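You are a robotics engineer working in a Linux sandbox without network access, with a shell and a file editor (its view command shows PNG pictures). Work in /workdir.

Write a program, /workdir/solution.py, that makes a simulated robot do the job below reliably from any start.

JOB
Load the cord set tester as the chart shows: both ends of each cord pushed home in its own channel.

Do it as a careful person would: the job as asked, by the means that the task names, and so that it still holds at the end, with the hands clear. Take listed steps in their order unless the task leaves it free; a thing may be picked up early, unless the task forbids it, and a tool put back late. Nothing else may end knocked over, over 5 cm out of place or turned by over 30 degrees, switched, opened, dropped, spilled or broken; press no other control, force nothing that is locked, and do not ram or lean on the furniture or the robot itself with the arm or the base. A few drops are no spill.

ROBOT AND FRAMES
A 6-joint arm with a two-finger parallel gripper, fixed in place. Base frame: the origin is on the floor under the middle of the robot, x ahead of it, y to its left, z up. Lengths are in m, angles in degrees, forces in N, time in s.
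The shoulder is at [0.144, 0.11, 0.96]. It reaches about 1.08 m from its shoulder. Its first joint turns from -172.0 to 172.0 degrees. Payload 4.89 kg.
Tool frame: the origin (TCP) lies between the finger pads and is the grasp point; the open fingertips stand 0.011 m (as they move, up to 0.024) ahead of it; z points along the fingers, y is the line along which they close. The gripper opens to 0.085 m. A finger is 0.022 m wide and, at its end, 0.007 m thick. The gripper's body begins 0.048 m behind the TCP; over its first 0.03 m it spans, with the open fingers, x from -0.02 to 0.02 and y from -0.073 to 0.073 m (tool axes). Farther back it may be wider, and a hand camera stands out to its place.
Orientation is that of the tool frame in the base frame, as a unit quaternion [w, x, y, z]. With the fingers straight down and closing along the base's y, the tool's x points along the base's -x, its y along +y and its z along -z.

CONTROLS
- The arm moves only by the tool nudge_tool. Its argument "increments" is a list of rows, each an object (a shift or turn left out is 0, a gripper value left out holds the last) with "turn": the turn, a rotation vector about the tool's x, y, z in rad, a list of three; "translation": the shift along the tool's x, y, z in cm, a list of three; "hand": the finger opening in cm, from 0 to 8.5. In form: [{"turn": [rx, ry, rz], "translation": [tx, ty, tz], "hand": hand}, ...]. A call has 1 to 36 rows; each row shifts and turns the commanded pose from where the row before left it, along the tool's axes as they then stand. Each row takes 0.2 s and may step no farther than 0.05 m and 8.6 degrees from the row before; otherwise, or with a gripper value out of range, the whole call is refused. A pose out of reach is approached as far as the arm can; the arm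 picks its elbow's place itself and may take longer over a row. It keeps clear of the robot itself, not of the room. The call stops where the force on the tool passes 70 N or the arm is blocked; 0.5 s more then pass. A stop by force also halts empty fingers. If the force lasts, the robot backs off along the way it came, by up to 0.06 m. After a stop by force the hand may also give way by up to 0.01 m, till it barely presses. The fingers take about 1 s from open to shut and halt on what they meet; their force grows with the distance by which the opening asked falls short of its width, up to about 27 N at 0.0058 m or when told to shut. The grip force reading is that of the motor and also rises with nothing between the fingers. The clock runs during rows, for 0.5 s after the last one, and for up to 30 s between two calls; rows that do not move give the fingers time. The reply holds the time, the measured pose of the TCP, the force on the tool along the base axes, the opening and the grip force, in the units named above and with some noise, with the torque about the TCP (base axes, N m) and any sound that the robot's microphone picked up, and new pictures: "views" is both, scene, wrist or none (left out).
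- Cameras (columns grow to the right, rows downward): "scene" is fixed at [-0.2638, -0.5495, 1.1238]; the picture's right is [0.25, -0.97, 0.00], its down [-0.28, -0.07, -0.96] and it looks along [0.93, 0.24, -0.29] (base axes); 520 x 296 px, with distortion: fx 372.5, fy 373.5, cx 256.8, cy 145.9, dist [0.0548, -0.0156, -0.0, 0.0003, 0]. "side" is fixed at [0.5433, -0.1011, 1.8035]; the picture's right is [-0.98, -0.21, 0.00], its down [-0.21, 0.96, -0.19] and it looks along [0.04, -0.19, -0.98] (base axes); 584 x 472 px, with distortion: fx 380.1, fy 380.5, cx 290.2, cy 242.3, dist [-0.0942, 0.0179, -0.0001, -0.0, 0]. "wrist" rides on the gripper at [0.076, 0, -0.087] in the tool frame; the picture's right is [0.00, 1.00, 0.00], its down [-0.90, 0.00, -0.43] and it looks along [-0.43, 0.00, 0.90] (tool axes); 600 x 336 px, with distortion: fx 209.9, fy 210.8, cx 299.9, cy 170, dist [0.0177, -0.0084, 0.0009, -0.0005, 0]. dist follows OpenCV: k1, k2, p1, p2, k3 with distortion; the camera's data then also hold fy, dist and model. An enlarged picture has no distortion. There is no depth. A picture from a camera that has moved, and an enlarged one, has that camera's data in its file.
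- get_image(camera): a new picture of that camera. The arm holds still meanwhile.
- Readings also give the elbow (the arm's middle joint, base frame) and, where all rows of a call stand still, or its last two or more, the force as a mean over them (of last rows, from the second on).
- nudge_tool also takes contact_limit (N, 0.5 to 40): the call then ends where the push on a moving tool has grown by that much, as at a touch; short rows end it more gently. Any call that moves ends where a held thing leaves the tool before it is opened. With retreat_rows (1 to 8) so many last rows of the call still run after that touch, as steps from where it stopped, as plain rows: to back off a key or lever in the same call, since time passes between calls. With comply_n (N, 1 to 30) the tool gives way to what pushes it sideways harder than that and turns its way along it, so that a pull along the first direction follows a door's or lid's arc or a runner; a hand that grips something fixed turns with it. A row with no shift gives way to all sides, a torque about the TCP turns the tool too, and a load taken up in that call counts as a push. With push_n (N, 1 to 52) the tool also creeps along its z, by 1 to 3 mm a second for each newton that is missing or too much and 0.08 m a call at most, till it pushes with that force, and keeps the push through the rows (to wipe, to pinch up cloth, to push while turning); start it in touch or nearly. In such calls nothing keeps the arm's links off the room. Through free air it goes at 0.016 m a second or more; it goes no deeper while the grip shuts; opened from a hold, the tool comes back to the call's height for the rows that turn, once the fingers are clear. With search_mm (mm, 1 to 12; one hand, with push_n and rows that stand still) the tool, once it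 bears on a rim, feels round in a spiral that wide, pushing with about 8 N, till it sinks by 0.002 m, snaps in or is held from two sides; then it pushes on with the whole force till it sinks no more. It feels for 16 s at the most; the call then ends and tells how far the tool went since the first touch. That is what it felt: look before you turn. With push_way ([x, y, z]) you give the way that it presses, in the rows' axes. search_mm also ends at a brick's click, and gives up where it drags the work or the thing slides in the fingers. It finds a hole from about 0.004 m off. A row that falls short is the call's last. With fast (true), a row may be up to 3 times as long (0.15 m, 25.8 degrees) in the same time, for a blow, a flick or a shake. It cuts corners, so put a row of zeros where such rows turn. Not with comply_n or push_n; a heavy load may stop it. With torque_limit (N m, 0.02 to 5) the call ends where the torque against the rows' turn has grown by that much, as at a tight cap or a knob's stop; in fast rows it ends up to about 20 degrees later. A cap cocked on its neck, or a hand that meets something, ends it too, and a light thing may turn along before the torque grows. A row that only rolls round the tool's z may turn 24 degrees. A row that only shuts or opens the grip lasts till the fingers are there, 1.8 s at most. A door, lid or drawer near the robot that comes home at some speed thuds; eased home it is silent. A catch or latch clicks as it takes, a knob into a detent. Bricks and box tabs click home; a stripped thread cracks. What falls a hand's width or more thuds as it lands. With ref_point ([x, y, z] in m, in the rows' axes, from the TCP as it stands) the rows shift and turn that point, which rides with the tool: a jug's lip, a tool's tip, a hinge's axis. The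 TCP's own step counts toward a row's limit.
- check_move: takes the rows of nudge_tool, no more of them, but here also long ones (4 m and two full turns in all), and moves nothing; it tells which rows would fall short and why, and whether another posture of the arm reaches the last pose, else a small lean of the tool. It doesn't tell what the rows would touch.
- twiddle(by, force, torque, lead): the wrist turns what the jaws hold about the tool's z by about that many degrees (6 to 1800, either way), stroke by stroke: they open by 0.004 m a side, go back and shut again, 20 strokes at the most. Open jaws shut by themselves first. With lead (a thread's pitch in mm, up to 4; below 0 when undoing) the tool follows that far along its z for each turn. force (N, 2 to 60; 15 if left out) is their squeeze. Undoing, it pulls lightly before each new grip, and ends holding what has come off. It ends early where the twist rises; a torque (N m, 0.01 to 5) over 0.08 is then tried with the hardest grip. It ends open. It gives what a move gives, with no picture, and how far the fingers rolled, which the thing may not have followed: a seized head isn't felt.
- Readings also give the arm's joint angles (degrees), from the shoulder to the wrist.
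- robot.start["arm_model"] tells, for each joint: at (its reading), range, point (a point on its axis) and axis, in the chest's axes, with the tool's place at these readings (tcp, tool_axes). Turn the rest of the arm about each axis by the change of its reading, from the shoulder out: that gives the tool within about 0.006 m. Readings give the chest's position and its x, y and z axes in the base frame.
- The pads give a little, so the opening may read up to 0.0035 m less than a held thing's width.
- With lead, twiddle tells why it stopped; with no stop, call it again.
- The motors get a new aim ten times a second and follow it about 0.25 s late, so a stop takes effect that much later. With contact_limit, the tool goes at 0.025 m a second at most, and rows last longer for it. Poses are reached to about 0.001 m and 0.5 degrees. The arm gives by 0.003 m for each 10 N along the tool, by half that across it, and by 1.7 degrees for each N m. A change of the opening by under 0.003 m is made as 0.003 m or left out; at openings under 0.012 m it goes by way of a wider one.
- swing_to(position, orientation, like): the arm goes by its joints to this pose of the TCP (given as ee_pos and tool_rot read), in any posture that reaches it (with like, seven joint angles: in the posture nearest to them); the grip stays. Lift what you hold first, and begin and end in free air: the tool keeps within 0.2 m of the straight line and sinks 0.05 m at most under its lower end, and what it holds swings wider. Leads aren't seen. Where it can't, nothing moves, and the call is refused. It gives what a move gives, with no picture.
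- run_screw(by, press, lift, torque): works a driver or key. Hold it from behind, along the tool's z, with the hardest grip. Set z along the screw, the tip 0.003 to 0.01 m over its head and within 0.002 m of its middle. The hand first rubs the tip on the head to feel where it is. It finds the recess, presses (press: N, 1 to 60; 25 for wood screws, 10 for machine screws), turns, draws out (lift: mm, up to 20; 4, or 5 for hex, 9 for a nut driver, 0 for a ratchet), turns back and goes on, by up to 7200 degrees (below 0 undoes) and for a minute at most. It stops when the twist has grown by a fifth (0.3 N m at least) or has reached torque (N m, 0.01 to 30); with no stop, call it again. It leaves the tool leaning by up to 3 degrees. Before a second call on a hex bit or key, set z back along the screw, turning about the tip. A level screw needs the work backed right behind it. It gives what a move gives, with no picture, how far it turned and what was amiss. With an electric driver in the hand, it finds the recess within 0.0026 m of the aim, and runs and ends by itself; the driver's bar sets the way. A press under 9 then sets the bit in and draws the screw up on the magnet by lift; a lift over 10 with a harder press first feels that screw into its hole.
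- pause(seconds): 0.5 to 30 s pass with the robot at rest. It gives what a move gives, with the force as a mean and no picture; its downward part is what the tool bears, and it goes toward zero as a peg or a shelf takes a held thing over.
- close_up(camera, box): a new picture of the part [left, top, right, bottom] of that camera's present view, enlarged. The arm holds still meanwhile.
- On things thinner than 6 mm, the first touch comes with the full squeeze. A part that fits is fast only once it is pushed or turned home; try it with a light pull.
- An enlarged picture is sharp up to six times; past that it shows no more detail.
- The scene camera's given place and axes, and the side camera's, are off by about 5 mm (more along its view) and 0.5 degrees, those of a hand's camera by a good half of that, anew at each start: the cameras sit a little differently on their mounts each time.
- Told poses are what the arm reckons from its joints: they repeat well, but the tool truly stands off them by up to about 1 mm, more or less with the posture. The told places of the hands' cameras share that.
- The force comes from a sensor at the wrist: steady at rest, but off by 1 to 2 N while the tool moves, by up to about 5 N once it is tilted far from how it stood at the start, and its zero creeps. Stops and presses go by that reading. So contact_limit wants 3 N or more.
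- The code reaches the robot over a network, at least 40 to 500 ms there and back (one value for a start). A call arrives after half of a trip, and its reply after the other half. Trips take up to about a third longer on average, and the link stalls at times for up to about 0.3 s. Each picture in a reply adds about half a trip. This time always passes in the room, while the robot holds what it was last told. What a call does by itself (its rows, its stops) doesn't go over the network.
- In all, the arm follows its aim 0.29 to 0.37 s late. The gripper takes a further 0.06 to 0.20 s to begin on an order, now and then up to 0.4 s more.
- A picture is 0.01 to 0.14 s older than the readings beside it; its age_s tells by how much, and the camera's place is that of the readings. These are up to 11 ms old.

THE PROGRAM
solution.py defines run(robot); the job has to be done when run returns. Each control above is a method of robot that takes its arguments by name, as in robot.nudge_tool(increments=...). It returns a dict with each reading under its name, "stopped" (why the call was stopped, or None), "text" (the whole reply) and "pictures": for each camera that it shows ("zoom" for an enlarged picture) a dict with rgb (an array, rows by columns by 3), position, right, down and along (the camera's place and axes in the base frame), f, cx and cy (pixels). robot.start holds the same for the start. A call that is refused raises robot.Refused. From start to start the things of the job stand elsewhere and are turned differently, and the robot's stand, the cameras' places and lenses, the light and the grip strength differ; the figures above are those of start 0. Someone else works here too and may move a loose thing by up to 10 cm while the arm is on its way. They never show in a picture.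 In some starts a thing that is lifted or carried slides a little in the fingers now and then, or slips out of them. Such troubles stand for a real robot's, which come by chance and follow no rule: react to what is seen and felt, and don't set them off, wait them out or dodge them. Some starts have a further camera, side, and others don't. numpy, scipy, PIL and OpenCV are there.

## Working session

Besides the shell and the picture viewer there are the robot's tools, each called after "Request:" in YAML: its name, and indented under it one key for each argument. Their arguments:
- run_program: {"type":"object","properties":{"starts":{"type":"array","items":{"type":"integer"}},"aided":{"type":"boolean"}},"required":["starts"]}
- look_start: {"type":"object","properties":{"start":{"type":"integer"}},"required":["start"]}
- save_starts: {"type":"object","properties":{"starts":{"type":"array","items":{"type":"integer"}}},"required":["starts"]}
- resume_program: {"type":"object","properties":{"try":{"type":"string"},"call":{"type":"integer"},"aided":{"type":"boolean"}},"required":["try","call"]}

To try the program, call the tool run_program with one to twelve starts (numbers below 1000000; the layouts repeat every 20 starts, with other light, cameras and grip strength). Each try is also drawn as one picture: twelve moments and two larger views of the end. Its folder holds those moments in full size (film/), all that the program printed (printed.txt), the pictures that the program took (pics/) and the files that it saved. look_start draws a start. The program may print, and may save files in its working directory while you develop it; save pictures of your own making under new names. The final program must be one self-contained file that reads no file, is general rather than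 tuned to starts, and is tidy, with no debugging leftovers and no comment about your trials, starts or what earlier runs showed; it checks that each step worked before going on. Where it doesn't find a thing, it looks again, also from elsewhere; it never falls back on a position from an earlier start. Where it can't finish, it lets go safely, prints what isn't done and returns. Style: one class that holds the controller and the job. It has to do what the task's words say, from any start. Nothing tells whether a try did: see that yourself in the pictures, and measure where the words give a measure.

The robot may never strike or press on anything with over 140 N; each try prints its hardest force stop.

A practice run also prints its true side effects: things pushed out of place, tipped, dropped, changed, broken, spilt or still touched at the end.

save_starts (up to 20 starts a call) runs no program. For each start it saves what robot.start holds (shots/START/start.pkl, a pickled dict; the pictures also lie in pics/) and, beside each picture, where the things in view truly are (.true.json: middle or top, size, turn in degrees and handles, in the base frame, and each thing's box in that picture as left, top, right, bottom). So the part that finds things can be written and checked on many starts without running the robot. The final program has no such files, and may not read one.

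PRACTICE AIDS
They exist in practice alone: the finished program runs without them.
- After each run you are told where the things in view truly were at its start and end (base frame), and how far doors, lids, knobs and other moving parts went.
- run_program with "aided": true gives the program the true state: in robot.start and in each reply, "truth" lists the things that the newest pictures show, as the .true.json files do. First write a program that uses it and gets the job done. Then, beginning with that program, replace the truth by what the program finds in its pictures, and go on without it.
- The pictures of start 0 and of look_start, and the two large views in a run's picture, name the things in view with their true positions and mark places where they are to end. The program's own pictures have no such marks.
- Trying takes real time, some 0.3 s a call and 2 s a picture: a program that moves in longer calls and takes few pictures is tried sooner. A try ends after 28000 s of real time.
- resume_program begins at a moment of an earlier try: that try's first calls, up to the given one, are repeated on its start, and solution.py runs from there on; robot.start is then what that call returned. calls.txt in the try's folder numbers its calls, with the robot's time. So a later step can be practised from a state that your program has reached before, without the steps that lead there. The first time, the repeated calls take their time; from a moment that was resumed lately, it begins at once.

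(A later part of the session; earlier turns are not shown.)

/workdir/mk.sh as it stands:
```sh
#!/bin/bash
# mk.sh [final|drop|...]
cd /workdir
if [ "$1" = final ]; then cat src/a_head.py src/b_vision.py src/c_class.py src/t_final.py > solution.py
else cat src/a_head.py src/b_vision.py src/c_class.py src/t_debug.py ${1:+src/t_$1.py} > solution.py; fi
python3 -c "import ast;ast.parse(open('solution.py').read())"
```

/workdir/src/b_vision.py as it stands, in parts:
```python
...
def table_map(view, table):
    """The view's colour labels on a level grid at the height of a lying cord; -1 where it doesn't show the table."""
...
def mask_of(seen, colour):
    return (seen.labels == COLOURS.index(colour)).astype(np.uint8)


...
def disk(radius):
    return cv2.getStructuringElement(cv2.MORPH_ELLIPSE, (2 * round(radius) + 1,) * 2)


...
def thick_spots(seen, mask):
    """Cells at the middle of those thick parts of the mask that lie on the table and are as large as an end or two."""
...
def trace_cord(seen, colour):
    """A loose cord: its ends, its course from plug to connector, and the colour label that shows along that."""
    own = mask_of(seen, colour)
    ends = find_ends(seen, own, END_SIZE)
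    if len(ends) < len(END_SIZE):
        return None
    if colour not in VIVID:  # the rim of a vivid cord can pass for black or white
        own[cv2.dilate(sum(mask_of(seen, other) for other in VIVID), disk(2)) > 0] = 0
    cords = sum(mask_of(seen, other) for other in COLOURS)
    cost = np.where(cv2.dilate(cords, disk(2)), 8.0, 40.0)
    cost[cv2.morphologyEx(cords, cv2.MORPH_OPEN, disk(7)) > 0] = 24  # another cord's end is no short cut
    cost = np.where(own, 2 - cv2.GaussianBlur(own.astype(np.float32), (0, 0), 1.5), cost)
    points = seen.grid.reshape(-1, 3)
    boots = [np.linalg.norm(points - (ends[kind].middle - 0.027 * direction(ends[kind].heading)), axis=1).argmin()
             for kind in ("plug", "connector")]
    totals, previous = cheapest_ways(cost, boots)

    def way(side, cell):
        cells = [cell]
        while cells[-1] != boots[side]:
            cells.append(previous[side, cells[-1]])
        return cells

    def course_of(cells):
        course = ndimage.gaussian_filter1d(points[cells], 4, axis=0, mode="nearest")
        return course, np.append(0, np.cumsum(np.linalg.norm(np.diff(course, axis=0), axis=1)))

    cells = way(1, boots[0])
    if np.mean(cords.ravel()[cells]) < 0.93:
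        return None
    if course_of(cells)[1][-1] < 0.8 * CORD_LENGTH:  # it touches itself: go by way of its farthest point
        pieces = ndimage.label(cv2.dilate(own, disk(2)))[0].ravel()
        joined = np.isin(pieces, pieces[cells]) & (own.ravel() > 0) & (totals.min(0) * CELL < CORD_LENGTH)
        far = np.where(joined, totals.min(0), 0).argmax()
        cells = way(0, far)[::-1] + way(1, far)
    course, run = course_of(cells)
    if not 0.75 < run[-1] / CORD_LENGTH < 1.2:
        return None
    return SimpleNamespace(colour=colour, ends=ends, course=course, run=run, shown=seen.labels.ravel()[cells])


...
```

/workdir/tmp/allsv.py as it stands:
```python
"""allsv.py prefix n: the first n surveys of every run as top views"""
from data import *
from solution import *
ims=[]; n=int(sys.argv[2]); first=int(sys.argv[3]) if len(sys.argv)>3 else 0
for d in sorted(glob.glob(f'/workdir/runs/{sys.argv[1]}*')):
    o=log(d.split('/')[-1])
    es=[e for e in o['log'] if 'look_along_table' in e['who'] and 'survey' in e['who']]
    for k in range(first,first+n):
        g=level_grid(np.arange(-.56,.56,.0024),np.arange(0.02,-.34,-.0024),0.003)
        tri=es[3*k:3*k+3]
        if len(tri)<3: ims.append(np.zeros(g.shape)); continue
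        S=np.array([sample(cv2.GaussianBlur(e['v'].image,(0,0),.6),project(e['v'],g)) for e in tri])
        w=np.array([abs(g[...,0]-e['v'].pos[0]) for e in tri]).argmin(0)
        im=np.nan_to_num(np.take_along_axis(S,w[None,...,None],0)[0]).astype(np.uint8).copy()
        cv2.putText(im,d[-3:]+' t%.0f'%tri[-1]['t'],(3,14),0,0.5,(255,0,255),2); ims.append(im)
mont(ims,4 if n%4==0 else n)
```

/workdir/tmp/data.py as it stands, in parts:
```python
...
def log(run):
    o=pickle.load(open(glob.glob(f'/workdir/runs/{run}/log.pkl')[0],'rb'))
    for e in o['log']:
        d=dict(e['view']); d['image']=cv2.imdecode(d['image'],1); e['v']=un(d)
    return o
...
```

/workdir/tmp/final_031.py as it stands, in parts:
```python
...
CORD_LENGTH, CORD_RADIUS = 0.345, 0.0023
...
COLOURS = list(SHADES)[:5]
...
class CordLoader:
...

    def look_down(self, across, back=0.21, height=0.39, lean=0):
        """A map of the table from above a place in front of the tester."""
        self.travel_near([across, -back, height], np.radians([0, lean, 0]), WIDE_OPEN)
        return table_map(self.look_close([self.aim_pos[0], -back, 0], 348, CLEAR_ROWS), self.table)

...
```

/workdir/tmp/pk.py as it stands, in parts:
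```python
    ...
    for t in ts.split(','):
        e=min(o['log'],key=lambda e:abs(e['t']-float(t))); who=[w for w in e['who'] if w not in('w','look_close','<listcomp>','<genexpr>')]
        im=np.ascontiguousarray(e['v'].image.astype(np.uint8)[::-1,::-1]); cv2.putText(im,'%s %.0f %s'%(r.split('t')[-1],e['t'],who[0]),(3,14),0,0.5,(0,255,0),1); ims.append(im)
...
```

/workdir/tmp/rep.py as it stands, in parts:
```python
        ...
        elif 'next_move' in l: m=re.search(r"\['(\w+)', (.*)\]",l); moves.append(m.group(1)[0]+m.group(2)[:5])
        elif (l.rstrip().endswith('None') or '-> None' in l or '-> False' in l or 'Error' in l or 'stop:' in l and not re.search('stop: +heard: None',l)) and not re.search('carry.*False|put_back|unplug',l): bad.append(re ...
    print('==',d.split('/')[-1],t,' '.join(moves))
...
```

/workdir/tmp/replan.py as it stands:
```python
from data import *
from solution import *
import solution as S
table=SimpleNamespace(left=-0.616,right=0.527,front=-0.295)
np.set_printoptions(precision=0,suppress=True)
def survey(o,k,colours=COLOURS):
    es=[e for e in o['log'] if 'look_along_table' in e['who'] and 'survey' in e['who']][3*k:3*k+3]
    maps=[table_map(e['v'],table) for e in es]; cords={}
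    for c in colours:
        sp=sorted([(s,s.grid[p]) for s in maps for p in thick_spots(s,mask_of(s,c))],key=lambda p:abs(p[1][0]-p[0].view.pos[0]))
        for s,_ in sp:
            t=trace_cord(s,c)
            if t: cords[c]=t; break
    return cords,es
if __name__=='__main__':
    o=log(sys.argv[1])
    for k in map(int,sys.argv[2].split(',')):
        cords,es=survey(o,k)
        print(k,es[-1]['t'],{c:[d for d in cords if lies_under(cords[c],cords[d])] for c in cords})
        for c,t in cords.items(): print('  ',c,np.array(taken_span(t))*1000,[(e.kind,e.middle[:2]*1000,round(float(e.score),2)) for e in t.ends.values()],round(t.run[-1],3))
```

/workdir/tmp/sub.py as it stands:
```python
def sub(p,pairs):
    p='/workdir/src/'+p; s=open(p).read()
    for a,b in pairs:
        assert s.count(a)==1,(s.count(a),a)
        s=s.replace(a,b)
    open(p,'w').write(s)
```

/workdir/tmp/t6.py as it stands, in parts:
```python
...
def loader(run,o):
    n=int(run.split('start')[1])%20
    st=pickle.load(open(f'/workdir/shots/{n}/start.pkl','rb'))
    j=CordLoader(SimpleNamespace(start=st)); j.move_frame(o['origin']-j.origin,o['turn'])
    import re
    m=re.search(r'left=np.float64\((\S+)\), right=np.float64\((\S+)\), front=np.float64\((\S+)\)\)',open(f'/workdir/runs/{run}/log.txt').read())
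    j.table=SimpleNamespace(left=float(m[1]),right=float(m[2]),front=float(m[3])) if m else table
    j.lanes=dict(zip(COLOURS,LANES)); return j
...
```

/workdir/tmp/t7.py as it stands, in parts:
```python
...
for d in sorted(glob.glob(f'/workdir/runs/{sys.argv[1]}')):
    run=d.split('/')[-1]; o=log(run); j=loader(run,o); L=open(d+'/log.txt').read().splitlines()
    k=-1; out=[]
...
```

```bash
cd /workdir/tmp && python3 - <<'E'
from sub import sub
sub('b_vision.py',[('''    cost[cv2.morphologyEx(cords, cv2.MORPH_OPEN, disk(7)) > 0] = 24  # another cord's end is no short cut
''',''),
('''    if np.mean(cords.ravel()[cells]) < 0.93:
        return None
''',''),
('''# it touches itself: go by way of its farthest point''','''# a short cut: go by way of its farthest point'''),
('''    if not 0.75 < run[-1] / CORD_LENGTH < 1.2:''','''    if np.mean(cords.ravel()[cells]) < 0.93 or not 0.75 < run[-1] / CORD_LENGTH < 1.2:''')])
E
cd .. && ./mk.sh && cd tmp && cat > t10.py <<'E'
"""old and new trace_cord on every logged survey view"""
from replan import *
import importlib.util,re
sp=importlib.util.spec_from_file_location('old','/workdir/tmp/final_031.py'); O=importlib.util.module_from_spec(sp); sp.loader.exec_module(O)
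tot=0
for run in sys.argv[1:]:
    o=log(run); es=[e for e in o['log'] if 'look_down' in e['who'] and ('survey' in e['who'] or '<genexpr>' in e['who'])]
    for e in es[:15]:
        seen=table_map(e['v'],table)
        for c in COLOURS:
            if len(thick_spots(seen,mask_of(seen,c)))==0: continue
            a,b=O.trace_cord(seen,c),trace_cord(seen,c); tot+=1
            mid=lambda t:None if t is None else (np.interp(t.run[-1]/2,t.run,t.course[:,0]).round(3).item(),np.interp(t.run[-1]/2,t.run,t.course[:,1]).round(3).item(),round(float(t.run[-1]),3),round(float(t.ends['plug'].middle[0]),3))
            if (a is None)!=(b is None) or (a and np.abs(np.subtract(mid(a),mid(b))).max()>0.004): print(run,round(e['t']),round(e['v'].pos[0],2),c,mid(a),mid(b),flush=True)
print(tot)
E
python3 t10.py 032_start431 032_start432 029_start311 023_start219 > a.txt 2>&1 & python3 t10.py 032_start429 032_start433 032_start439 029_start305 > b.txt 2>&1; wait; cat a.txt b.txt
```

```text
032_start431 76 0.28 orange None (0.086, -0.273, 0.344, 0.09)
032_start431 78 -0.0 orange None (0.085, -0.273, 0.344, 0.089)
032_start431 120 -0.28 black (-0.417, -0.257, 0.396, -0.392) (-0.442, -0.266, 0.347, -0.486)
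032_start431 122 -0.0 orange None (0.086, -0.273, 0.343, 0.089)
032_start431 125 0.28 orange None (0.086, -0.272, 0.344, 0.09)
032_start431 163 0.28 orange None (0.087, -0.272, 0.345, 0.089)
032_start431 165 -0.0 orange None (0.085, -0.273, 0.344, 0.088)
032_start431 168 -0.28 black (-0.416, -0.257, 0.394, -0.391) (-0.443, -0.265, 0.343, -0.486)
032_start431 174 0.09 orange None (0.086, -0.273, 0.341, 0.09)
032_start432 80 -0.28 black (-0.279, -0.253, 0.34, -0.17) (-0.28, -0.252, 0.34, -0.298)
032_start432 83 0.0 yellow None (-0.242, -0.224, 0.348, -0.172)
032_start432 126 -0.28 black (-0.279, -0.253, 0.34, -0.171) (-0.28, -0.252, 0.34, -0.298)
032_start432 129 -0.0 black (-0.277, -0.253, 0.343, -0.164) (-0.278, -0.253, 0.344, -0.297)
032_start432 129 -0.0 yellow None (-0.243, -0.225, 0.346, -0.172)
032_start432 173 0.0 yellow None (-0.243, -0.225, 0.347, -0.173)
032_start432 175 -0.28 black (-0.279, -0.252, 0.339, -0.17) (-0.28, -0.252, 0.342, -0.298)
032_start432 269 0.0 black (-0.277, -0.253, 0.341, -0.165) (-0.278, -0.252, 0.343, -0.297)
032_start432 269 0.0 yellow None (-0.243, -0.225, 0.347, -0.172)
032_start432 272 -0.28 black (-0.279, -0.252, 0.339, -0.171) (-0.28, -0.252, 0.34, -0.298)
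023_start219 274 -0.28 black None (-0.051, -0.243, 0.338, -0.028)
229
032_start429 139 -0.28 yellow None (-0.082, -0.292, 0.346, -0.156)
032_start429 196 -0.28 yellow None (-0.082, -0.292, 0.347, -0.156)
032_start433 113 0.28 orange None (0.166, -0.279, 0.345, 0.101)
032_start433 196 0.28 orange None (0.167, -0.279, 0.346, 0.102)
225
```

```bash
cd /workdir && rm -rf src_v6 && cp -r src src_v6 && ./mk.sh
```

```text
(no output)
```

Request:
run_program:
  starts: [501,503,504,506,507,508,509,510,511,512,514,519]

```text
start 501: the program ran to its end; ended at 608 s after 333 calls; force stops 0; side effects: none; picture: runs/033_start501/film.png
truly, at the start (base frame, m): white cord middle [0.425, -0.362, 0.744]; white plug middle [0.508, -0.438, 0.749], turned -141.0 degrees; white connector middle [0.457, -0.47, 0.748], turned -149.0 degrees; orange cord middle [0.291, -0.506, 0.744]; orange plug middle [0.404, -0.512, 0.749], turned -107.0 degrees; orange connector middle [0.385, -0.569, 0.748], turned -115.0 degrees; black cord middle [0.626, -0.096, 0.744]; black plug middle [0.689, -0.19, 0.749], turned -153.0 degrees; black connector middle [0.632, -0.209, 0.748], turned -161.0 degrees; red cord middle [0.236, -0.605, 0.744]; red plug middle [0.319, -0.681, 0.749], turned -139.0 degrees; red connector middle [0.268, -0.713, 0.748], turned -146.0 degrees; yellow cord middle [0.485, -0.277, 0.744]; yellow plug middle [0.592, -0.313, 0.749], turned -125.0 degrees; yellow connector middle [0.559, -0.363, 0.748], turned -133.0 degrees
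truly, at the end (base frame, m): white cord middle [0.679, -0.234, 0.761]; white plug middle [0.771, -0.293, 0.78], turned -135.0 degrees; white connector middle [0.731, -0.332, 0.78], turned -135.0 degrees; orange cord middle [0.585, -0.328, 0.761]; orange plug middle [0.682, -0.381, 0.78], turned -135.0 degrees; orange connector middle [0.643, -0.42, 0.78], turned -135.0 degrees; black cord middle [0.504, -0.41, 0.761]; black plug middle [0.594, -0.469, 0.78], turned -135.0 degrees; black connector middle [0.554, -0.509, 0.78], turned -135.0 degrees; red cord middle [0.416, -0.498, 0.761]; red plug middle [0.506, -0.558, 0.78], turned -135.0 degrees; red connector middle [0.466, -0.597, 0.78], turned -135.0 degrees; yellow cord middle [0.318, -0.595, 0.761]; yellow plug middle [0.417, -0.646, 0.78], turned -135.0 degrees; yellow connector middle [0.377, -0.686, 0.78], turned -135.0 degrees; loading chart middle [0.698, -0.745, 0.873], turned -138.0 degrees
All cords are plugged in.

start 503: the program ran to its end; ended at 595 s after 333 calls; force stops 0; side effects: none; picture: runs/033_start503/film.png
truly, at the start (base frame, m): white cord middle [0.455, -0.219, 0.744]; white plug middle [0.568, -0.224, 0.749], turned -101.0 degrees; white connector middle [0.549, -0.281, 0.748], turned -109.0 degrees; orange cord middle [0.355, -0.275, 0.744]; orange plug middle [0.455, -0.326, 0.749], turned -131.0 degrees; orange connector middle [0.415, -0.37, 0.748], turned -139.0 degrees; black cord middle [0.615, 0.017, 0.744]; black plug middle [0.728, 0.008, 0.749], turned -102.0 degrees; black connector middle [0.706, -0.049, 0.748], turned -110.0 degrees; red cord middle [0.233, -0.479, 0.744]; red plug middle [0.344, -0.498, 0.749], turned -106.0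 degrees; red connector middle [0.319, -0.552, 0.748], turned -114.0 degrees; yellow cord middle [0.573, -0.073, 0.744]; yellow plug middle [0.676, -0.119, 0.749], turned -131.0 degrees; yellow connector middle [0.638, -0.165, 0.748], turned -139.0 degrees
truly, at the end (base frame, m): white cord middle [0.715, -0.057, 0.761]; white plug middle [0.806, -0.116, 0.78], turned -135.0 degrees; white connector middle [0.766, -0.155, 0.78], turned -135.0 degrees; orange cord middle [0.62, -0.151, 0.761]; orange plug middle [0.718, -0.204, 0.78], turned -135.0 degrees; orange connector middle [0.678, -0.243, 0.78], turned -135.0 degrees; black cord middle [0.539, -0.233, 0.76]; black plug middle [0.629, -0.293, 0.78], turned -135.0 degrees; black connector middle [0.589, -0.332, 0.78], turned -135.0 degrees; red cord middle [0.452, -0.321, 0.76]; red plug middle [0.541, -0.381, 0.78], turned -135.0 degrees; red connector middle [0.501, -0.42, 0.78], turned -135.0 degrees; yellow cord middle [0.353, -0.419, 0.761]; yellow plug middle [0.453, -0.469, 0.78], turned -135.0 degrees; yellow connector middle [0.413, -0.509, 0.78], turned -135.0 degrees
All cords are plugged in.

start 504: the program ran to its end; ended at 593 s after 333 calls; force stops 0; side effects: none; picture: runs/033_start504/film.png
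truly, at the start (base frame, m): white cord middle [0.549, -0.204, 0.744]; white plug middle [0.613, -0.297, 0.749], turned -154.0 degrees; white connector middle [0.556, -0.316, 0.748], turned -162.0 degrees; orange cord middle [0.384, -0.32, 0.744]; orange plug middle [0.448, -0.414, 0.749], turned -160.0 degrees; orange connector middle [0.391, -0.433, 0.748], turned -168.0 degrees; black cord middle [0.676, -0.01, 0.744]; black plug middle [0.745, -0.099, 0.749], turned -150.0 degrees; black connector middle [0.69, -0.121, 0.748], turned -157.0 degrees; red cord middle [0.328, -0.425, 0.744]; red plug middle [0.382, -0.523, 0.749], turned -157.0 degrees; red connector middle [0.324, -0.537, 0.748], turned -165.0 degrees; yellow cord middle [0.628, -0.14, 0.744]; yellow plug middle [0.706, -0.222, 0.749], turned -153.0 degrees; yellow connector middle [0.653, -0.25, 0.748], turned -161.0 degrees
truly, at the end (base frame, m): white cord middle [0.715, -0.128, 0.76]; white plug middle [0.806, -0.187, 0.78], turned -135.0 degrees; white connector middle [0.766, -0.226, 0.78], turned -135.0 degrees; orange cord middle [0.62, -0.222, 0.761]; orange plug middle [0.718, -0.275, 0.78], turned -135.0 degrees; orange connector middle [0.678, -0.314, 0.78], turned -135.0 degrees; black cord middle [0.539, -0.304, 0.761]; black plug middle [0.629, -0.363, 0.78], turned -135.0 degrees; black connector middle [0.59, -0.402, 0.78], turned -135.0 degrees; red cord middle [0.452, -0.392, 0.761]; red plug middle [0.541, -0.452, 0.78], turned -135.0 degrees; red connector middle [0.501, -0.491, 0.78], turned -135.0 degrees; yellow cord middle [0.353, -0.489, 0.761]; yellow plug middle [0.453, -0.54, 0.78], turned -135.0 degrees; yellow connector middle [0.413, -0.58, 0.78], turned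 -135.0 degrees
All cords are plugged in.

start 506: the program ran to its end; ended at 583 s after 333 calls; force stops 0; side effects: none; picture: runs/033_start506/film.png
truly, at the start (base frame, m): white cord middle [0.363, -0.273, 0.744]; white plug middle [0.452, -0.342, 0.749], turned -136.0 degrees; white connector middle [0.404, -0.378, 0.748], turned -144.0 degrees; orange cord middle [0.31, -0.393, 0.744]; orange plug middle [0.397, -0.466, 0.749], turned -144.0 degrees; orange connector middle [0.347, -0.5, 0.748], turned -152.0 degrees; black cord middle [0.597, -0.1, 0.744]; black plug middle [0.68, -0.176, 0.749], turned -140.0 degrees; black connector middle [0.629, -0.208, 0.748], turned -148.0 degrees; red cord middle [0.128, -0.438, 0.743]; red plug middle [0.218, -0.506, 0.749], turned -133.0 degrees; red connector middle [0.17, -0.542, 0.748], turned -141.0 degrees; yellow cord middle [0.433, -0.155, 0.744]; yellow plug middle [0.52, -0.227, 0.749], turned -146.0 degrees; yellow connector middle [0.471, -0.261, 0.748], turned -154.0 degrees
truly, at the end (base frame, m): white cord middle [0.609, -0.163, 0.761]; white plug middle [0.7, -0.222, 0.78], turned -135.0 degrees; white connector middle [0.66, -0.261, 0.78], turned -135.0 degrees; orange cord middle [0.514, -0.257, 0.761]; orange plug middle [0.612, -0.31, 0.78], turned -135.0 degrees; orange connector middle [0.572, -0.349, 0.78], turned -135.0 degrees; black cord middle [0.432, -0.339, 0.761]; black plug middle [0.523, -0.399, 0.78], turned -135.0 degrees; black connector middle [0.483, -0.438, 0.78], turned -135.0 degrees; red cord middle [0.347, -0.429, 0.774]; red plug middle [0.435, -0.487, 0.78], turned -135.0 degrees; red connector middle [0.395, -0.526, 0.78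], turned -135.0 degrees; yellow cord middle [0.247, -0.524, 0.761]; yellow plug middle [0.347, -0.576, 0.78], turned -135.0 degrees; yellow connector middle [0.307, -0.615, 0.78], turned -135.0 degrees
All cords are plugged in.

start 507: the program ran to its end; ended at 601 s after 333 calls; force stops 0; side effects: none; picture: runs/033_start507/film.png
truly, at the start (base frame, m): white cord middle [0.532, -0.261, 0.745]; white plug middle [0.632, -0.314, 0.749], turned -127.0 degrees; white connector middle [0.59, -0.359, 0.748], turned -134.0 degrees; orange cord middle [0.39, -0.361, 0.744]; orange plug middle [0.496, -0.401, 0.749], turned -125.0 degrees; orange connector middle [0.461, -0.45, 0.748], turned -133.0 degrees; black cord middle [0.715, -0.116, 0.744]; black plug middle [0.813, -0.173, 0.749], turned -127.0 degrees; black connector middle [0.769, -0.215, 0.748], turned -135.0 degrees; red cord middle [0.327, -0.501, 0.744]; red plug middle [0.439, -0.516, 0.749], turned -104.0 degrees; red connector middle [0.415, -0.571, 0.748], turned -112.0 degrees; yellow cord middle [0.609, -0.24, 0.744]; yellow plug middle [0.722, -0.241, 0.749], turned -107.0 degrees; yellow connector middle [0.706, -0.299, 0.748], turned -115.0 degrees
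truly, at the end (base frame, m): white cord middle [0.75, -0.164, 0.76]; white plug middle [0.842, -0.222, 0.78], turned -135.0 degrees; white connector middle [0.802, -0.261, 0.78], turned -135.0 degrees; orange cord middle [0.656, -0.257, 0.761]; orange plug middle [0.753, -0.31, 0.78], turned -135.0 degrees; orange connector middle [0.713, -0.35, 0.78], turned -135.0 degrees; black cord middle [0.574, -0.339, 0.761]; black plug middle [0.665, -0.399, 0.78], turned -135.0 degrees; black connector middle [0.625, -0.438, 0.78], turned -135.0 degrees; red cord middle [0.487, -0.427, 0.76]; red plug middle [0.576, -0.487, 0.78], turned -135.0 degrees; red connector middle [0.536, -0.526, 0.78], turned -135.0 degrees; yellow cord middle [0.388, -0.525, 0.761]; yellow plug middle [0.488, -0.575, 0.78], turned -135.0 degrees; yellow connector middle [0.448, -0.615, 0.78], turned -135.0 degrees
All cords are plugged in.

start 508: the program ran to its end; ended at 718 s after 351 calls; force stops 0; side effects: none; picture: runs/033_start508/film.png
truly, at the start (base frame, m): white cord middle [0.444, -0.297, 0.744]; white plug middle [0.557, -0.304, 0.749], turned -102.0 degrees; white connector middle [0.537, -0.361, 0.748], turned -110.0 degrees; orange cord middle [0.335, -0.396, 0.744]; orange plug middle [0.446, -0.404, 0.749], turned -102.0 degrees; orange connector middle [0.432, -0.463, 0.748], turned -110.0 degrees; black cord middle [0.67, -0.022, 0.744]; black plug middle [0.732, -0.116, 0.749], turned -154.0 degrees; black connector middle [0.675, -0.134, 0.748], turned -162.0 degrees; red cord middle [0.221, -0.417, 0.743]; red plug middle [0.331, -0.442, 0.749], turned -110.0 degrees; red connector middle [0.301, -0.495, 0.748], turned -118.0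 degrees; yellow cord middle [0.57, -0.194, 0.744]; yellow plug middle [0.669, -0.249, 0.749], turned -135.0 degrees; yellow connector middle [0.627, -0.291, 0.748], turned -143.0 degrees
truly, at the end (base frame, m): white cord middle [0.715, -0.128, 0.761]; white plug middle [0.806, -0.186, 0.78], turned -135.0 degrees; white connector middle [0.766, -0.226, 0.78], turned -135.0 degrees; orange cord middle [0.628, -0.212, 0.762]; orange plug middle [0.718, -0.275, 0.78], turned -135.0 degrees; orange connector middle [0.678, -0.314, 0.78], turned -135.0 degrees; black cord middle [0.539, -0.304, 0.76]; black plug middle [0.629, -0.363, 0.78], turned -135.0 degrees; black connector middle [0.589, -0.403, 0.78], turned -135.0 degrees; red cord middle [0.452, -0.391, 0.76]; red plug middle [0.541, -0.452, 0.78], turned -135.0 degrees; red connector middle [0.501, -0.491, 0.78], turned -135.0 degrees; yellow cord middle [0.353, -0.489, 0.761]; yellow plug middle [0.453, -0.54, 0.78], turned -135.0 degrees; yellow connector middle [0.413, -0.58, 0.78], turned -135.0 degrees
All cords are plugged in.

start 509: the program ran to its end; ended at 712 s after 365 calls; force stops 0; side effects: none; picture: runs/033_start509/film.png
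truly, at the start (base frame, m): white cord middle [0.369, -0.348, 0.745]; white plug middle [0.457, -0.415, 0.749], turned -134.0 degrees; white connector middle [0.411, -0.454, 0.748], turned -144.0 degrees; orange cord middle [0.276, -0.453, 0.744]; orange plug middle [0.357, -0.532, 0.749], turned -148.0 degrees; orange connector middle [0.305, -0.562, 0.748], turned -156.0 degrees; black cord middle [0.544, -0.106, 0.744]; black plug middle [0.637, -0.171, 0.749], turned -132.0 degrees; black connector middle [0.59, -0.209, 0.748], turned -140.0 degrees; red cord middle [0.159, -0.547, 0.744]; red plug middle [0.255, -0.605, 0.749], turned -128.0 degrees; red connector middle [0.211, -0.646, 0.748], turned -136.0 degrees; yellow cord middle [0.425, -0.272, 0.746]; yellow plug middle [0.54, -0.303, 0.749], turned -122.0 degrees; yellow connector middle [0.499, -0.346, 0.748], turned -125.0 degrees
truly, at the end (base frame, m): white cord middle [0.609, -0.233, 0.761]; white plug middle [0.7, -0.293, 0.78], turned -135.0 degrees; white connector middle [0.66, -0.332, 0.78], turned -135.0 degrees; orange cord middle [0.514, -0.328, 0.761]; orange plug middle [0.612, -0.381, 0.78], turned -135.0 degrees; orange connector middle [0.572, -0.42, 0.78], turned -135.0 degrees; black cord middle [0.433, -0.41, 0.765]; black plug middle [0.523, -0.469, 0.78], turned -135.0 degrees; black connector middle [0.483, -0.509, 0.78], turned -135.0 degrees; red cord middle [0.346, -0.498, 0.76]; red plug middle [0.435, -0.558, 0.78], turned -135.0 degrees; red connector middle [0.395, -0.597, 0.78], turned -135.0 degrees; yellow cord middle [0.245, -0.598, 0.761]; yellow plug middle [0.347, -0.646, 0.78], turned -135.0 degrees; yellow connector middle [0.307, -0.686, 0.78], turned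 -135.0 degrees
All cords are plugged in.

start 510: the program ran to its end; ended at 664 s after 334 calls; force stops 0; side effects: none; picture: runs/033_start510/film.png
truly, at the start (base frame, m): white cord middle [0.427, -0.349, 0.744]; white plug middle [0.51, -0.426, 0.749], turned -141.0 degrees; white connector middle [0.458, -0.457, 0.748], turned -149.0 degrees; orange cord middle [0.276, -0.473, 0.744]; orange plug middle [0.384, -0.51, 0.749], turned -123.0 degrees; orange connector middle [0.349, -0.559, 0.748], turned -131.0 degrees; black cord middle [0.707, -0.096, 0.744]; black plug middle [0.781, -0.181, 0.749], turned -146.0 degrees; black connector middle [0.727, -0.207, 0.748], turned -154.0 degrees; red cord middle [0.161, -0.548, 0.744]; red plug middle [0.273, -0.56, 0.749], turned -103.0 degrees; red connector middle [0.251, -0.616, 0.748], turned -111.0 degrees; yellow cord middle [0.505, -0.172, 0.744]; yellow plug middle [0.587, -0.251, 0.749], turned -150.0 degrees; yellow connector middle [0.535, -0.281, 0.748], turned -158.0 degrees
truly, at the end (base frame, m): white cord middle [0.644, -0.198, 0.761]; white plug middle [0.735, -0.257, 0.78], turned -135.0 degrees; white connector middle [0.695, -0.297, 0.78], turned -135.0 degrees; orange cord middle [0.549, -0.293, 0.761]; orange plug middle [0.647, -0.346, 0.78], turned -135.0 degrees; orange connector middle [0.607, -0.385, 0.78], turned -135.0 degrees; black cord middle [0.468, -0.375, 0.761]; black plug middle [0.559, -0.434, 0.78], turned -135.0 degrees; black connector middle [0.519, -0.473, 0.78], turned -135.0 degrees; red cord middle [0.381, -0.462, 0.76]; red plug middle [0.47, -0.522, 0.78], turned -135.0 degrees; red connector middle [0.43, -0.562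, 0.78], turned -135.0 degrees; yellow cord middle [0.282, -0.56, 0.761]; yellow plug middle [0.382, -0.611, 0.78], turned -135.0 degrees; yellow connector middle [0.342, -0.65, 0.78], turned -135.0 degrees
All cords are plugged in.

start 511: the program ran to its end; ended at 723 s after 367 calls; force stops 0; side effects: none; picture: runs/033_start511/film.png
truly, at the start (base frame, m): white cord middle [0.472, -0.227, 0.744]; white plug middle [0.584, -0.255, 0.749], turned -112.0 degrees; white connector middle [0.548, -0.307, 0.749], turned -121.0 degrees; orange cord middle [0.444, -0.281, 0.745]; orange plug middle [0.527, -0.356, 0.749], turned -146.0 degrees; orange connector middle [0.48, -0.391, 0.748], turned -155.0 degrees; black cord middle [0.74, 0.051, 0.744]; black plug middle [0.804, -0.042, 0.749], turned -153.0 degrees; black connector middle [0.747, -0.062, 0.748], turned -161.0 degrees; red cord middle [0.313, -0.37, 0.744]; red plug middle [0.386, -0.456, 0.749], turned -146.0 degrees; red connector middle [0.331, -0.481, 0.748], turned -154.0 degrees; yellow cord middle [0.571, -0.101, 0.744]; yellow plug middle [0.678, -0.136, 0.749], turned -125.0 degrees; yellow connector middle [0.645, -0.186, 0.748], turned -133.0 degrees
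truly, at the end (base frame, m): white cord middle [0.75, -0.092, 0.761]; white plug middle [0.841, -0.151, 0.78], turned -135.0 degrees; white connector middle [0.802, -0.19, 0.78], turned -135.0 degrees; orange cord middle [0.654, -0.188, 0.761]; orange plug middle [0.753, -0.24, 0.78], turned -135.0 degrees; orange connector middle [0.713, -0.279, 0.78], turned -135.0 degrees; black cord middle [0.575, -0.268, 0.761]; black plug middle [0.665, -0.328, 0.78], turned -135.0 degrees; black connector middle [0.625, -0.367, 0.78], turned -135.0 degrees; red cord middle [0.488, -0.356, 0.76]; red plug middle [0.576, -0.416, 0.78], turned -135.0 degrees; red connector middle [0.536, -0.456, 0.78], turned -135.0 degrees; yellow cord middle [0.388, -0.454, 0.761]; yellow plug middle [0.488, -0.505, 0.78], turned -135.0 degrees; yellow connector middle [0.448, -0.544, 0.78], turned -135.0 degrees
All cords are plugged in.

start 512: the program ran to its end; ended at 728 s after 350 calls; force stops 0; side effects: none; picture: runs/033_start512/film.png
truly, at the start (base frame, m): white cord middle [0.424, -0.406, 0.744]; white plug middle [0.535, -0.388, 0.749], turned -89.0 degrees; white connector middle [0.528, -0.447, 0.748], turned -97.0 degrees; orange cord middle [0.386, -0.462, 0.746]; orange plug middle [0.494, -0.497, 0.749], turned -123.0 degrees; orange connector middle [0.461, -0.548, 0.748], turned -130.0 degrees; black cord middle [0.681, -0.159, 0.744]; black plug middle [0.784, -0.205, 0.749], turned -122.0 degrees; black connector middle [0.746, -0.251, 0.749], turned -129.0 degrees; red cord middle [0.32, -0.528, 0.744]; red plug middle [0.424, -0.576, 0.749], turned -121.0 degrees; red connector middle [0.376, -0.627, 0.748], turned -135.0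 degrees; yellow cord middle [0.651, -0.201, 0.745]; yellow plug middle [0.703, -0.303, 0.749], turned -169.0 degrees; yellow connector middle [0.644, -0.313, 0.748], turned -176.0 degrees
truly, at the end (base frame, m): white cord middle [0.715, -0.199, 0.761]; white plug middle [0.806, -0.257, 0.78], turned -135.0 degrees; white connector middle [0.766, -0.297, 0.78], turned -135.0 degrees; orange cord middle [0.62, -0.293, 0.761]; orange plug middle [0.718, -0.346, 0.78], turned -135.0 degrees; orange connector middle [0.678, -0.385, 0.78], turned -135.0 degrees; black cord middle [0.538, -0.375, 0.761]; black plug middle [0.629, -0.434, 0.78], turned -135.0 degrees; black connector middle [0.589, -0.474, 0.78], turned -135.0 degrees; red cord middle [0.451, -0.463, 0.76]; red plug middle [0.541, -0.523, 0.78], turned -135.0 degrees; red connector middle [0.501, -0.562, 0.78], turned -135.0 degrees; yellow cord middle [0.352, -0.561, 0.762]; yellow plug middle [0.453, -0.611, 0.78], turned -135.0 degrees; yellow connector middle [0.412, -0.65, 0.78], turned -135.0 degrees
All cords are plugged in.

start 514: the program ran to its end; ended at 607 s after 332 calls; force stops 0; side effects: none; picture: runs/033_start514/film.png
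truly, at the start (base frame, m): white cord middle [0.647, -0.269, 0.744]; white plug middle [0.731, -0.344, 0.749], turned -142.0 degrees; white connector middle [0.68, -0.376, 0.748], turned -148.0 degrees; orange cord middle [0.513, -0.396, 0.744]; orange plug middle [0.623, -0.42, 0.749], turned -117.0 degrees; orange connector middle [0.595, -0.473, 0.748], turned -125.0 degrees; black cord middle [0.732, -0.076, 0.744]; black plug middle [0.834, -0.125, 0.749], turned -123.0 degrees; black connector middle [0.793, -0.17, 0.748], turned -131.0 degrees; red cord middle [0.365, -0.429, 0.744]; red plug middle [0.45, -0.503, 0.749], turned -138.0 degrees; red connector middle [0.399, -0.536, 0.748], turned -146.0 degrees; yellow cord middle [0.657, -0.181, 0.745]; yellow plug middle [0.76, -0.223, 0.749], turned -128.0 degrees; yellow connector middle [0.729, -0.27, 0.748], turned -137.0 degrees
truly, at the end (base frame, m): white cord middle [0.821, -0.163, 0.761]; white plug middle [0.912, -0.222, 0.78], turned -135.0 degrees; white connector middle [0.872, -0.261, 0.78], turned -135.0 degrees; orange cord middle [0.726, -0.258, 0.761]; orange plug middle [0.824, -0.31, 0.78], turned -135.0 degrees; orange connector middle [0.784, -0.349, 0.78], turned -135.0 degrees; black cord middle [0.645, -0.34, 0.762]; black plug middle [0.735, -0.399, 0.78], turned -135.0 degrees; black connector middle [0.695, -0.438, 0.78], turned -135.0 degrees; red cord middle [0.558, -0.427, 0.76]; red plug middle [0.647, -0.487, 0.78], turned -135.0 degrees; red connector middle [0.607, -0.526, 0.78], turned -135.0 degrees; yellow cord middle [0.459, -0.525, 0.761]; yellow plug middle [0.559, -0.575, 0.78], turned -135.0 degrees; yellow connector middle [0.519, -0.615, 0.78], turned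 -135.0 degrees; loading chart middle [0.841, -0.662, 0.873], turned -135.0 degrees
All cords are plugged in.

start 519: the program ran to its end; ended at 772 s after 349 calls; force stops 0; side effects: none; picture: runs/033_start519/film.png
truly, at the start (base frame, m): white cord middle [0.432, -0.357, 0.744]; white plug middle [0.541, -0.387, 0.749], turned -114.0 degrees; white connector middle [0.509, -0.438, 0.748], turned -122.0 degrees; orange cord middle [0.373, -0.462, 0.744]; orange plug middle [0.474, -0.514, 0.749], turned -132.0 degrees; orange connector middle [0.433, -0.558, 0.748], turned -140.0 degrees; black cord middle [0.607, -0.202, 0.745]; black plug middle [0.721, -0.19, 0.749], turned -91.0 degrees; black connector middle [0.707, -0.249, 0.748], turned -99.0 degrees; red cord middle [0.208, -0.562, 0.744]; red plug middle [0.312, -0.608, 0.749], turned -120.0 degrees; red connector middle [0.273, -0.654, 0.748], turned -128.0 degrees; yellow cord middle [0.575, -0.24, 0.745]; yellow plug middle [0.653, -0.322, 0.749], turned -152.0 degrees; yellow connector middle [0.599, -0.35, 0.748], turned -160.0 degrees
truly, at the end (base frame, m): white cord middle [0.68, -0.234, 0.761]; white plug middle [0.771, -0.293, 0.78], turned -135.0 degrees; white connector middle [0.731, -0.332, 0.78], turned -135.0 degrees; orange cord middle [0.584, -0.329, 0.761]; orange plug middle [0.682, -0.381, 0.78], turned -135.0 degrees; orange connector middle [0.642, -0.421, 0.78], turned -135.0 degrees; black cord middle [0.503, -0.41, 0.76]; black plug middle [0.594, -0.47, 0.78], turned -135.0 degrees; black connector middle [0.554, -0.509, 0.78], turned -135.0 degrees; red cord middle [0.416, -0.498, 0.76]; red plug middle [0.506, -0.558, 0.78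], turned -135.0 degrees; red connector middle [0.466, -0.597, 0.78], turned -135.0 degrees; yellow cord middle [0.317, -0.596, 0.761]; yellow plug middle [0.417, -0.646, 0.78], turned -135.0 degrees; yellow connector middle [0.377, -0.686, 0.78], turned -135.0 degrees
All cords are plugged in.
```

```bash
cd /workdir && python3 tmp/seq.py 033; cd tmp && python3 allsv.py '033_start5[01][1289]' 4 3
```

```text
033_start501 | 43:b-0.49 | 83:w-0.25 + + | 178:o-0.36 | 220:r0.125 + + | 311:y0.25 + + | 403:o-0.12 + + | 493:b0.0 + +
033_start503 | 43:w-0.43 | 89:b0.0 + + | 182:o-0.28 | 224:r0.125 + + | 313:y0.25 + + | 404:o-0.12 + + | 489:w-0.25 + +
033_start504 | 42:w-0.45 | 85:b0.0 + + | 178:o-0.30 | 223:r0.125 + + | 311:y0.25 + + | 402:o-0.12 + + | 488:w-0.25 + +
033_start506 | 41:w-0.44 | 84:b0.0 + + | 176:w-0.25 + + | 264:o-0.42 | 305:r0.125 + + | 395:y0.25 + + | 483:o-0.12 + +
033_start507 | 42:w-0.40 | 85:o0.419 | 127:r0.125 + + | 219:y0.25 + + | 314:o-0.12 + + | 408:b0.0 + + | 498:w-0.25 + +
033_start508 | 51:w-0.44 | 100:o0.42 | 146:r0.125 + + | 251:y0.25 + + | 355:o-0.12 + + | 464:b0.0 + + | 564:w-0.25 fail622 + +
033_start509 | 77:UNWIND | 84:o-0.44 | 131:b0.148 | 178:y0.423 | 223:w-0.25 + + | 317:o-0.12 + + | 416:b0.0 + + | 508:r0.125 + + | 599:y0.25 + +
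033_start510 | 49:w-0.48 | 98:b0.0 + + | 205:o-0.32 | 252:r0.125 + + | 349:y0.25 + + | 449:o-0.12 + + | 546:w-0.25 + +
033_start511 | 78:UNWIND | 86:b-0.44 | 128:r0.449 | 170:y0.25 fail232 + + | 304:o-0.12 + + | 402:w-0.25 + + | 501:b0.0 + + | 603:r0.125 + +
033_start512 | 86:UNWIND | 94:o-0.43 | 145:w0.408 | 193:r0.125 + + | 295:y0.25 + + | 396:b0.0 + + | 497:w-0.25 + + | 605:o-0.12 + +
033_start514 | 44:o0.419 | 89:r0.125 + + | 184:y0.25 + + | 280:w-0.15 | 318:b0.0 + + | 410:w-0.25 + + | 497:o-0.12 + +
033_start519 | 89:UNWIND | 98:w-0.44 | 149:b0.0 + + | 262:o0.428 | 308:r0.125 + + | 418:y0.25 + + | 531:w-0.25 + + | 638:o-0.12 + +
```

View /workdir/tmp/show.png

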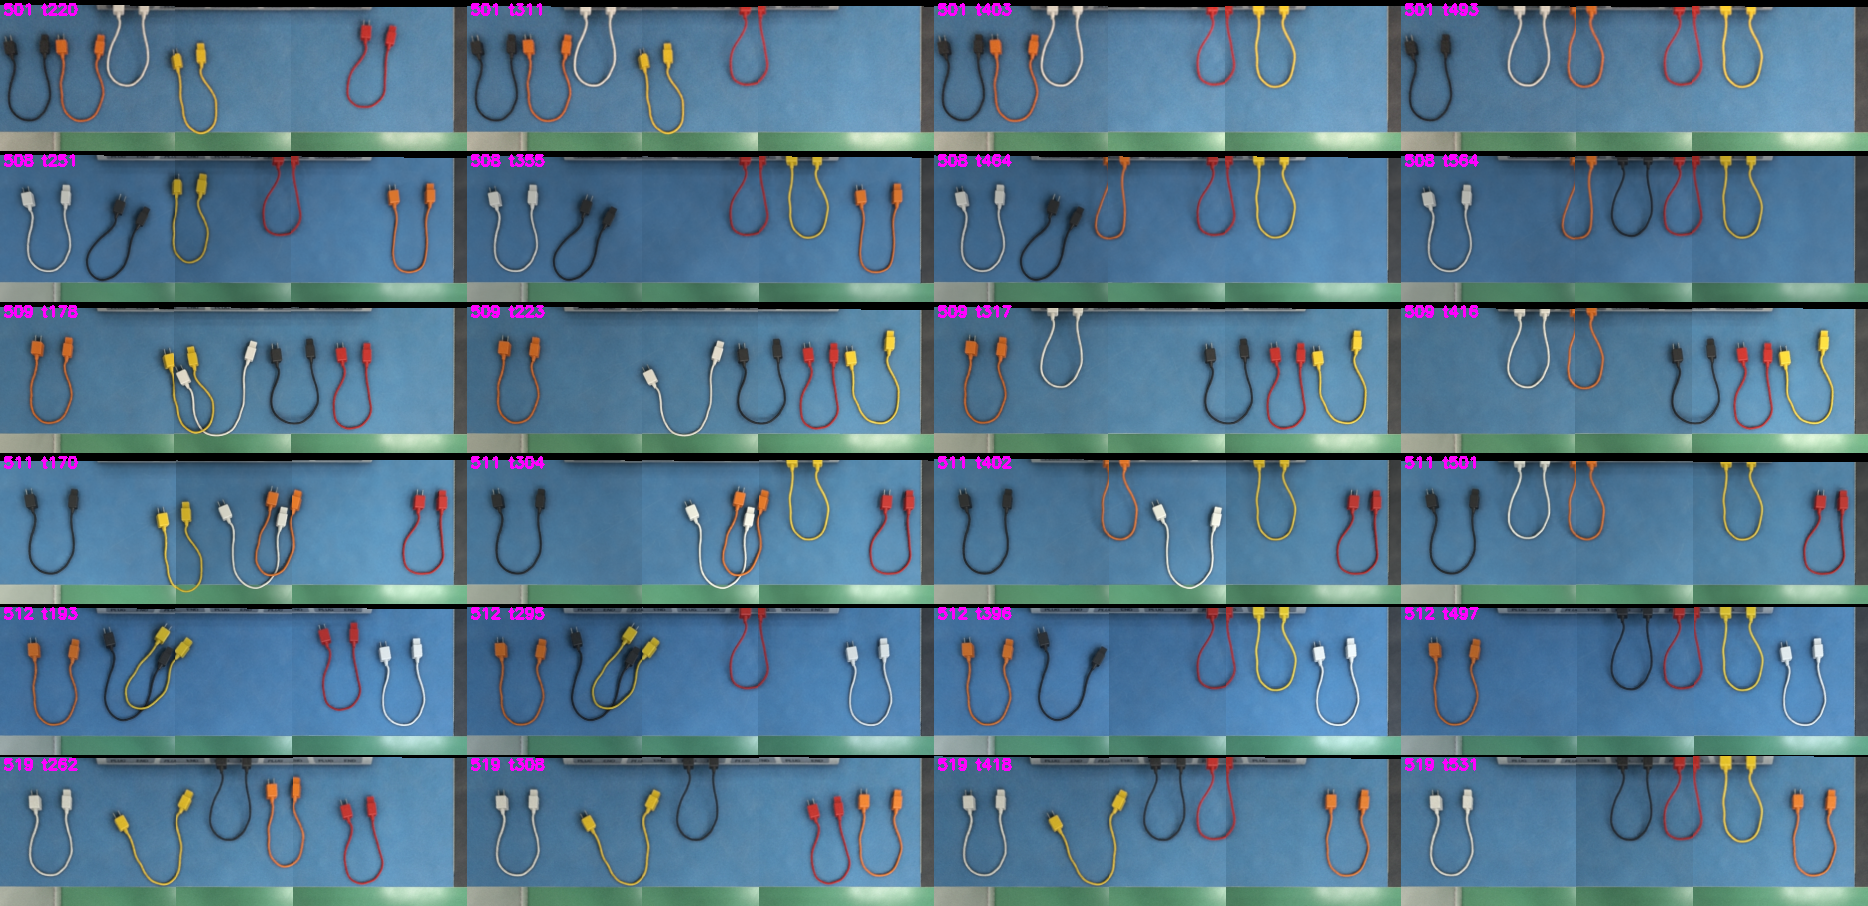

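```bash
cd /workdir && grep -B6 "push_home.*False" runs/033*/log.txt | sed 's/runs\///; s/\/log.txt//; s/the force on the tool changed by as much/LIM/' | cut -c1-140; ./mk.sh final && awk 'length>120{print FNR": "length}' solution.py; grep -c "" solution.py; grep -n "open(\|pickle\|truth\|_hook" solution.py; sed -n '/def unwind(/,/# ---- plugging in/p;/def advance/,/def move_cord/p;/def next_move/,/# ---- carrying/p;/def find_in_lane/,/def held_end/p' solution.py
```

```text
033_start508-t610 take_end ['plug', array([-285. ,  -96.1,    9. ])] -> True open 24.0
033_start508-t610 gauge_grip ['white', 'plug [-285.   -96.1    9. ] 6° s0.92'] -> True pitch 0.0 grip [-2.   0.3 18.8]
033_start508-       end_shift take_aim [-0.6 -0.2]
033_start508-       socket_shift take_aim [0.3 0.4]
033_start508-     t618 stop:  heard: None F [-1.6 -2.7 -1.7] open 0.024 y -11.7
033_start508-     t620 stop:  heard: None F [  2.5 -27.8   5. ] open 0.024 y -2.3
033_start508:t622 push_home ['white', 'plug'] -> False 
--
033_start511-t222 take_end ['plug', array([212.5, -89.6,   9. ])] -> True open 24.0
033_start511-t222 gauge_grip ['yellow', 'plug [212.5 -89.6   9. ] -2° s0.92'] -> True pitch -0.5 grip [-1.8 -0.2 18.3]
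033_start511-       end_shift take_aim [-0.3 -0.3]
033_start511-       socket_shift take_aim [0.6 0.1]
033_start511-     t229 stop:  heard: None F [-0.6 -0.1 -0.4] open 0.024 y -10.7
033_start511-     t231 stop: in row 7: LIM a heard: None F [-1.5  3.   1.4] open 0.024 y -7.2
033_start511:t232 push_home ['yellow', 'plug'] -> False 
1251
    def next_move(self, cords):
        """Which cord to carry next and where along the tester to lay it down."""
        spans = {colour: taken_span(cord) for colour, cord in cords.items()}
        under = {colour: {other for other in cords if lies_under(cord, cords[other])} for colour, cord in cords.items()}
        places = [place for place in np.arange(self.table.left + 0.125, self.table.right - 0.075, 0.005)
                  if all(abs(place - lane) > PARKED_SPAN - 0.01 for lane in self.filled_lanes())
                  and self.reaches([place, -TOUCH_DOWN, CARRY_HEIGHT], (np.pi / 2, 0, 0))]
        for slack, order in ((0, under), (0.01, under), (0.02, under), (0, {}), (0.02, {}), (0.05, under), (1, {})):
            for detours in range(4):
                moves = plan_moves(spans, order, self.lanes, places, self.parked, detours, slack)
                if moves:
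                    return moves[0]

    # ---- carrying a cord by the middle of its loop
    def unwind(self, end, place, heading):
        """Lift an end over the cord that its own is wound round, and set it down at `place`."""
        if not self.take_end(end.kind, end.middle, end.heading):
            return
        start, shift = self.aim_pos.copy(), (place - end.middle) * [1, 1, 0]
        if self.go(start + 0.04 * UP, step=0.01, contact_limit=8):
            self.go(start + shift + 0.04 * UP, [heading, END_LEAN, 0], step=0.01, contact_limit=8)
        self.go(np.array([*self.aim_pos[:2], start[2] + 0.003]), step=0.007, contact_limit=5)
        self.let_go(END_SIZE[end.kind][0] + 0.008)

    # ---- plugging in
    def find_in_lane(self, colour):
        """The next end to plug in, if the cord's loose ends lie fairly in front of their sockets; else None."""
        seen = self.look_down(self.lanes[colour], 0.115, 0.17, 9)
        mask = mask_of(seen, colour)
        for kind in self.seated[colour]:
            shadow = end_shadow(seen, kind, self.home(colour, kind), 0, seen.grid[0, 0], mask.shape)
            mask[cv2.dilate(shadow, disk(3)) > 0] = 0
        kinds = [kind for kind in END_SIZE if kind not in self.seated[colour]]
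        ends = list(map(find_ends(seen, mask, kinds).get, kinds))
        for end in ends:
            if not end or abs(end.heading) > END_ASKEW or abs(end.middle - self.home(colour, end.kind))[0] > 0.08:
                return None
            if any(abs(end.middle[0] - lane) < 0.055 for lane in self.filled_lanes(colour)):
                return None
        return ends[0] if len(ends) == 1 or ends[0].middle[0] < ends[1].middle[0] - 0.02 else None

    def held_end(self):
    def advance(self):
        """Take the job one step on: finish a cord that is half plugged in, or else move a loose one."""
        begun = [colour for colour in COLOURS if len(self.seated[colour]) == 1]
        if begun:
            self.plug_in(begun[0])
            return
        cords, places = self.survey([colour for colour in COLOURS if not self.seated[colour]])
        if not places:
            raise RuntimeError("no loose cord is to be seen on the table")
        muddled = [colour for colour in places if colour not in cords or self.fumbles[colour] > 1]
        wound = [(cord.colour, move) for cord, other in itertools.permutations(cords.values(), 2)
                 if self.unwinds[cord.colour] < 2 and (move := unwinding(cord, other))]
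        if wound:
            self.unwinds[wound[0][0]] += 1
            self.unwind(*wound[0][1])
        elif muddled and not (self.stretched and cords):
            self.stretched = min(muddled, key=lambda colour: colour == self.stretched)
            self.fumbles[self.stretched] = 0
            self.stretch_out(self.stretched, places[self.stretched])
        else:
            self.stretched = None
            self.move_cord(*self.next_move(cords), cords)

    def move_cord(self, colour, place, cords):
```

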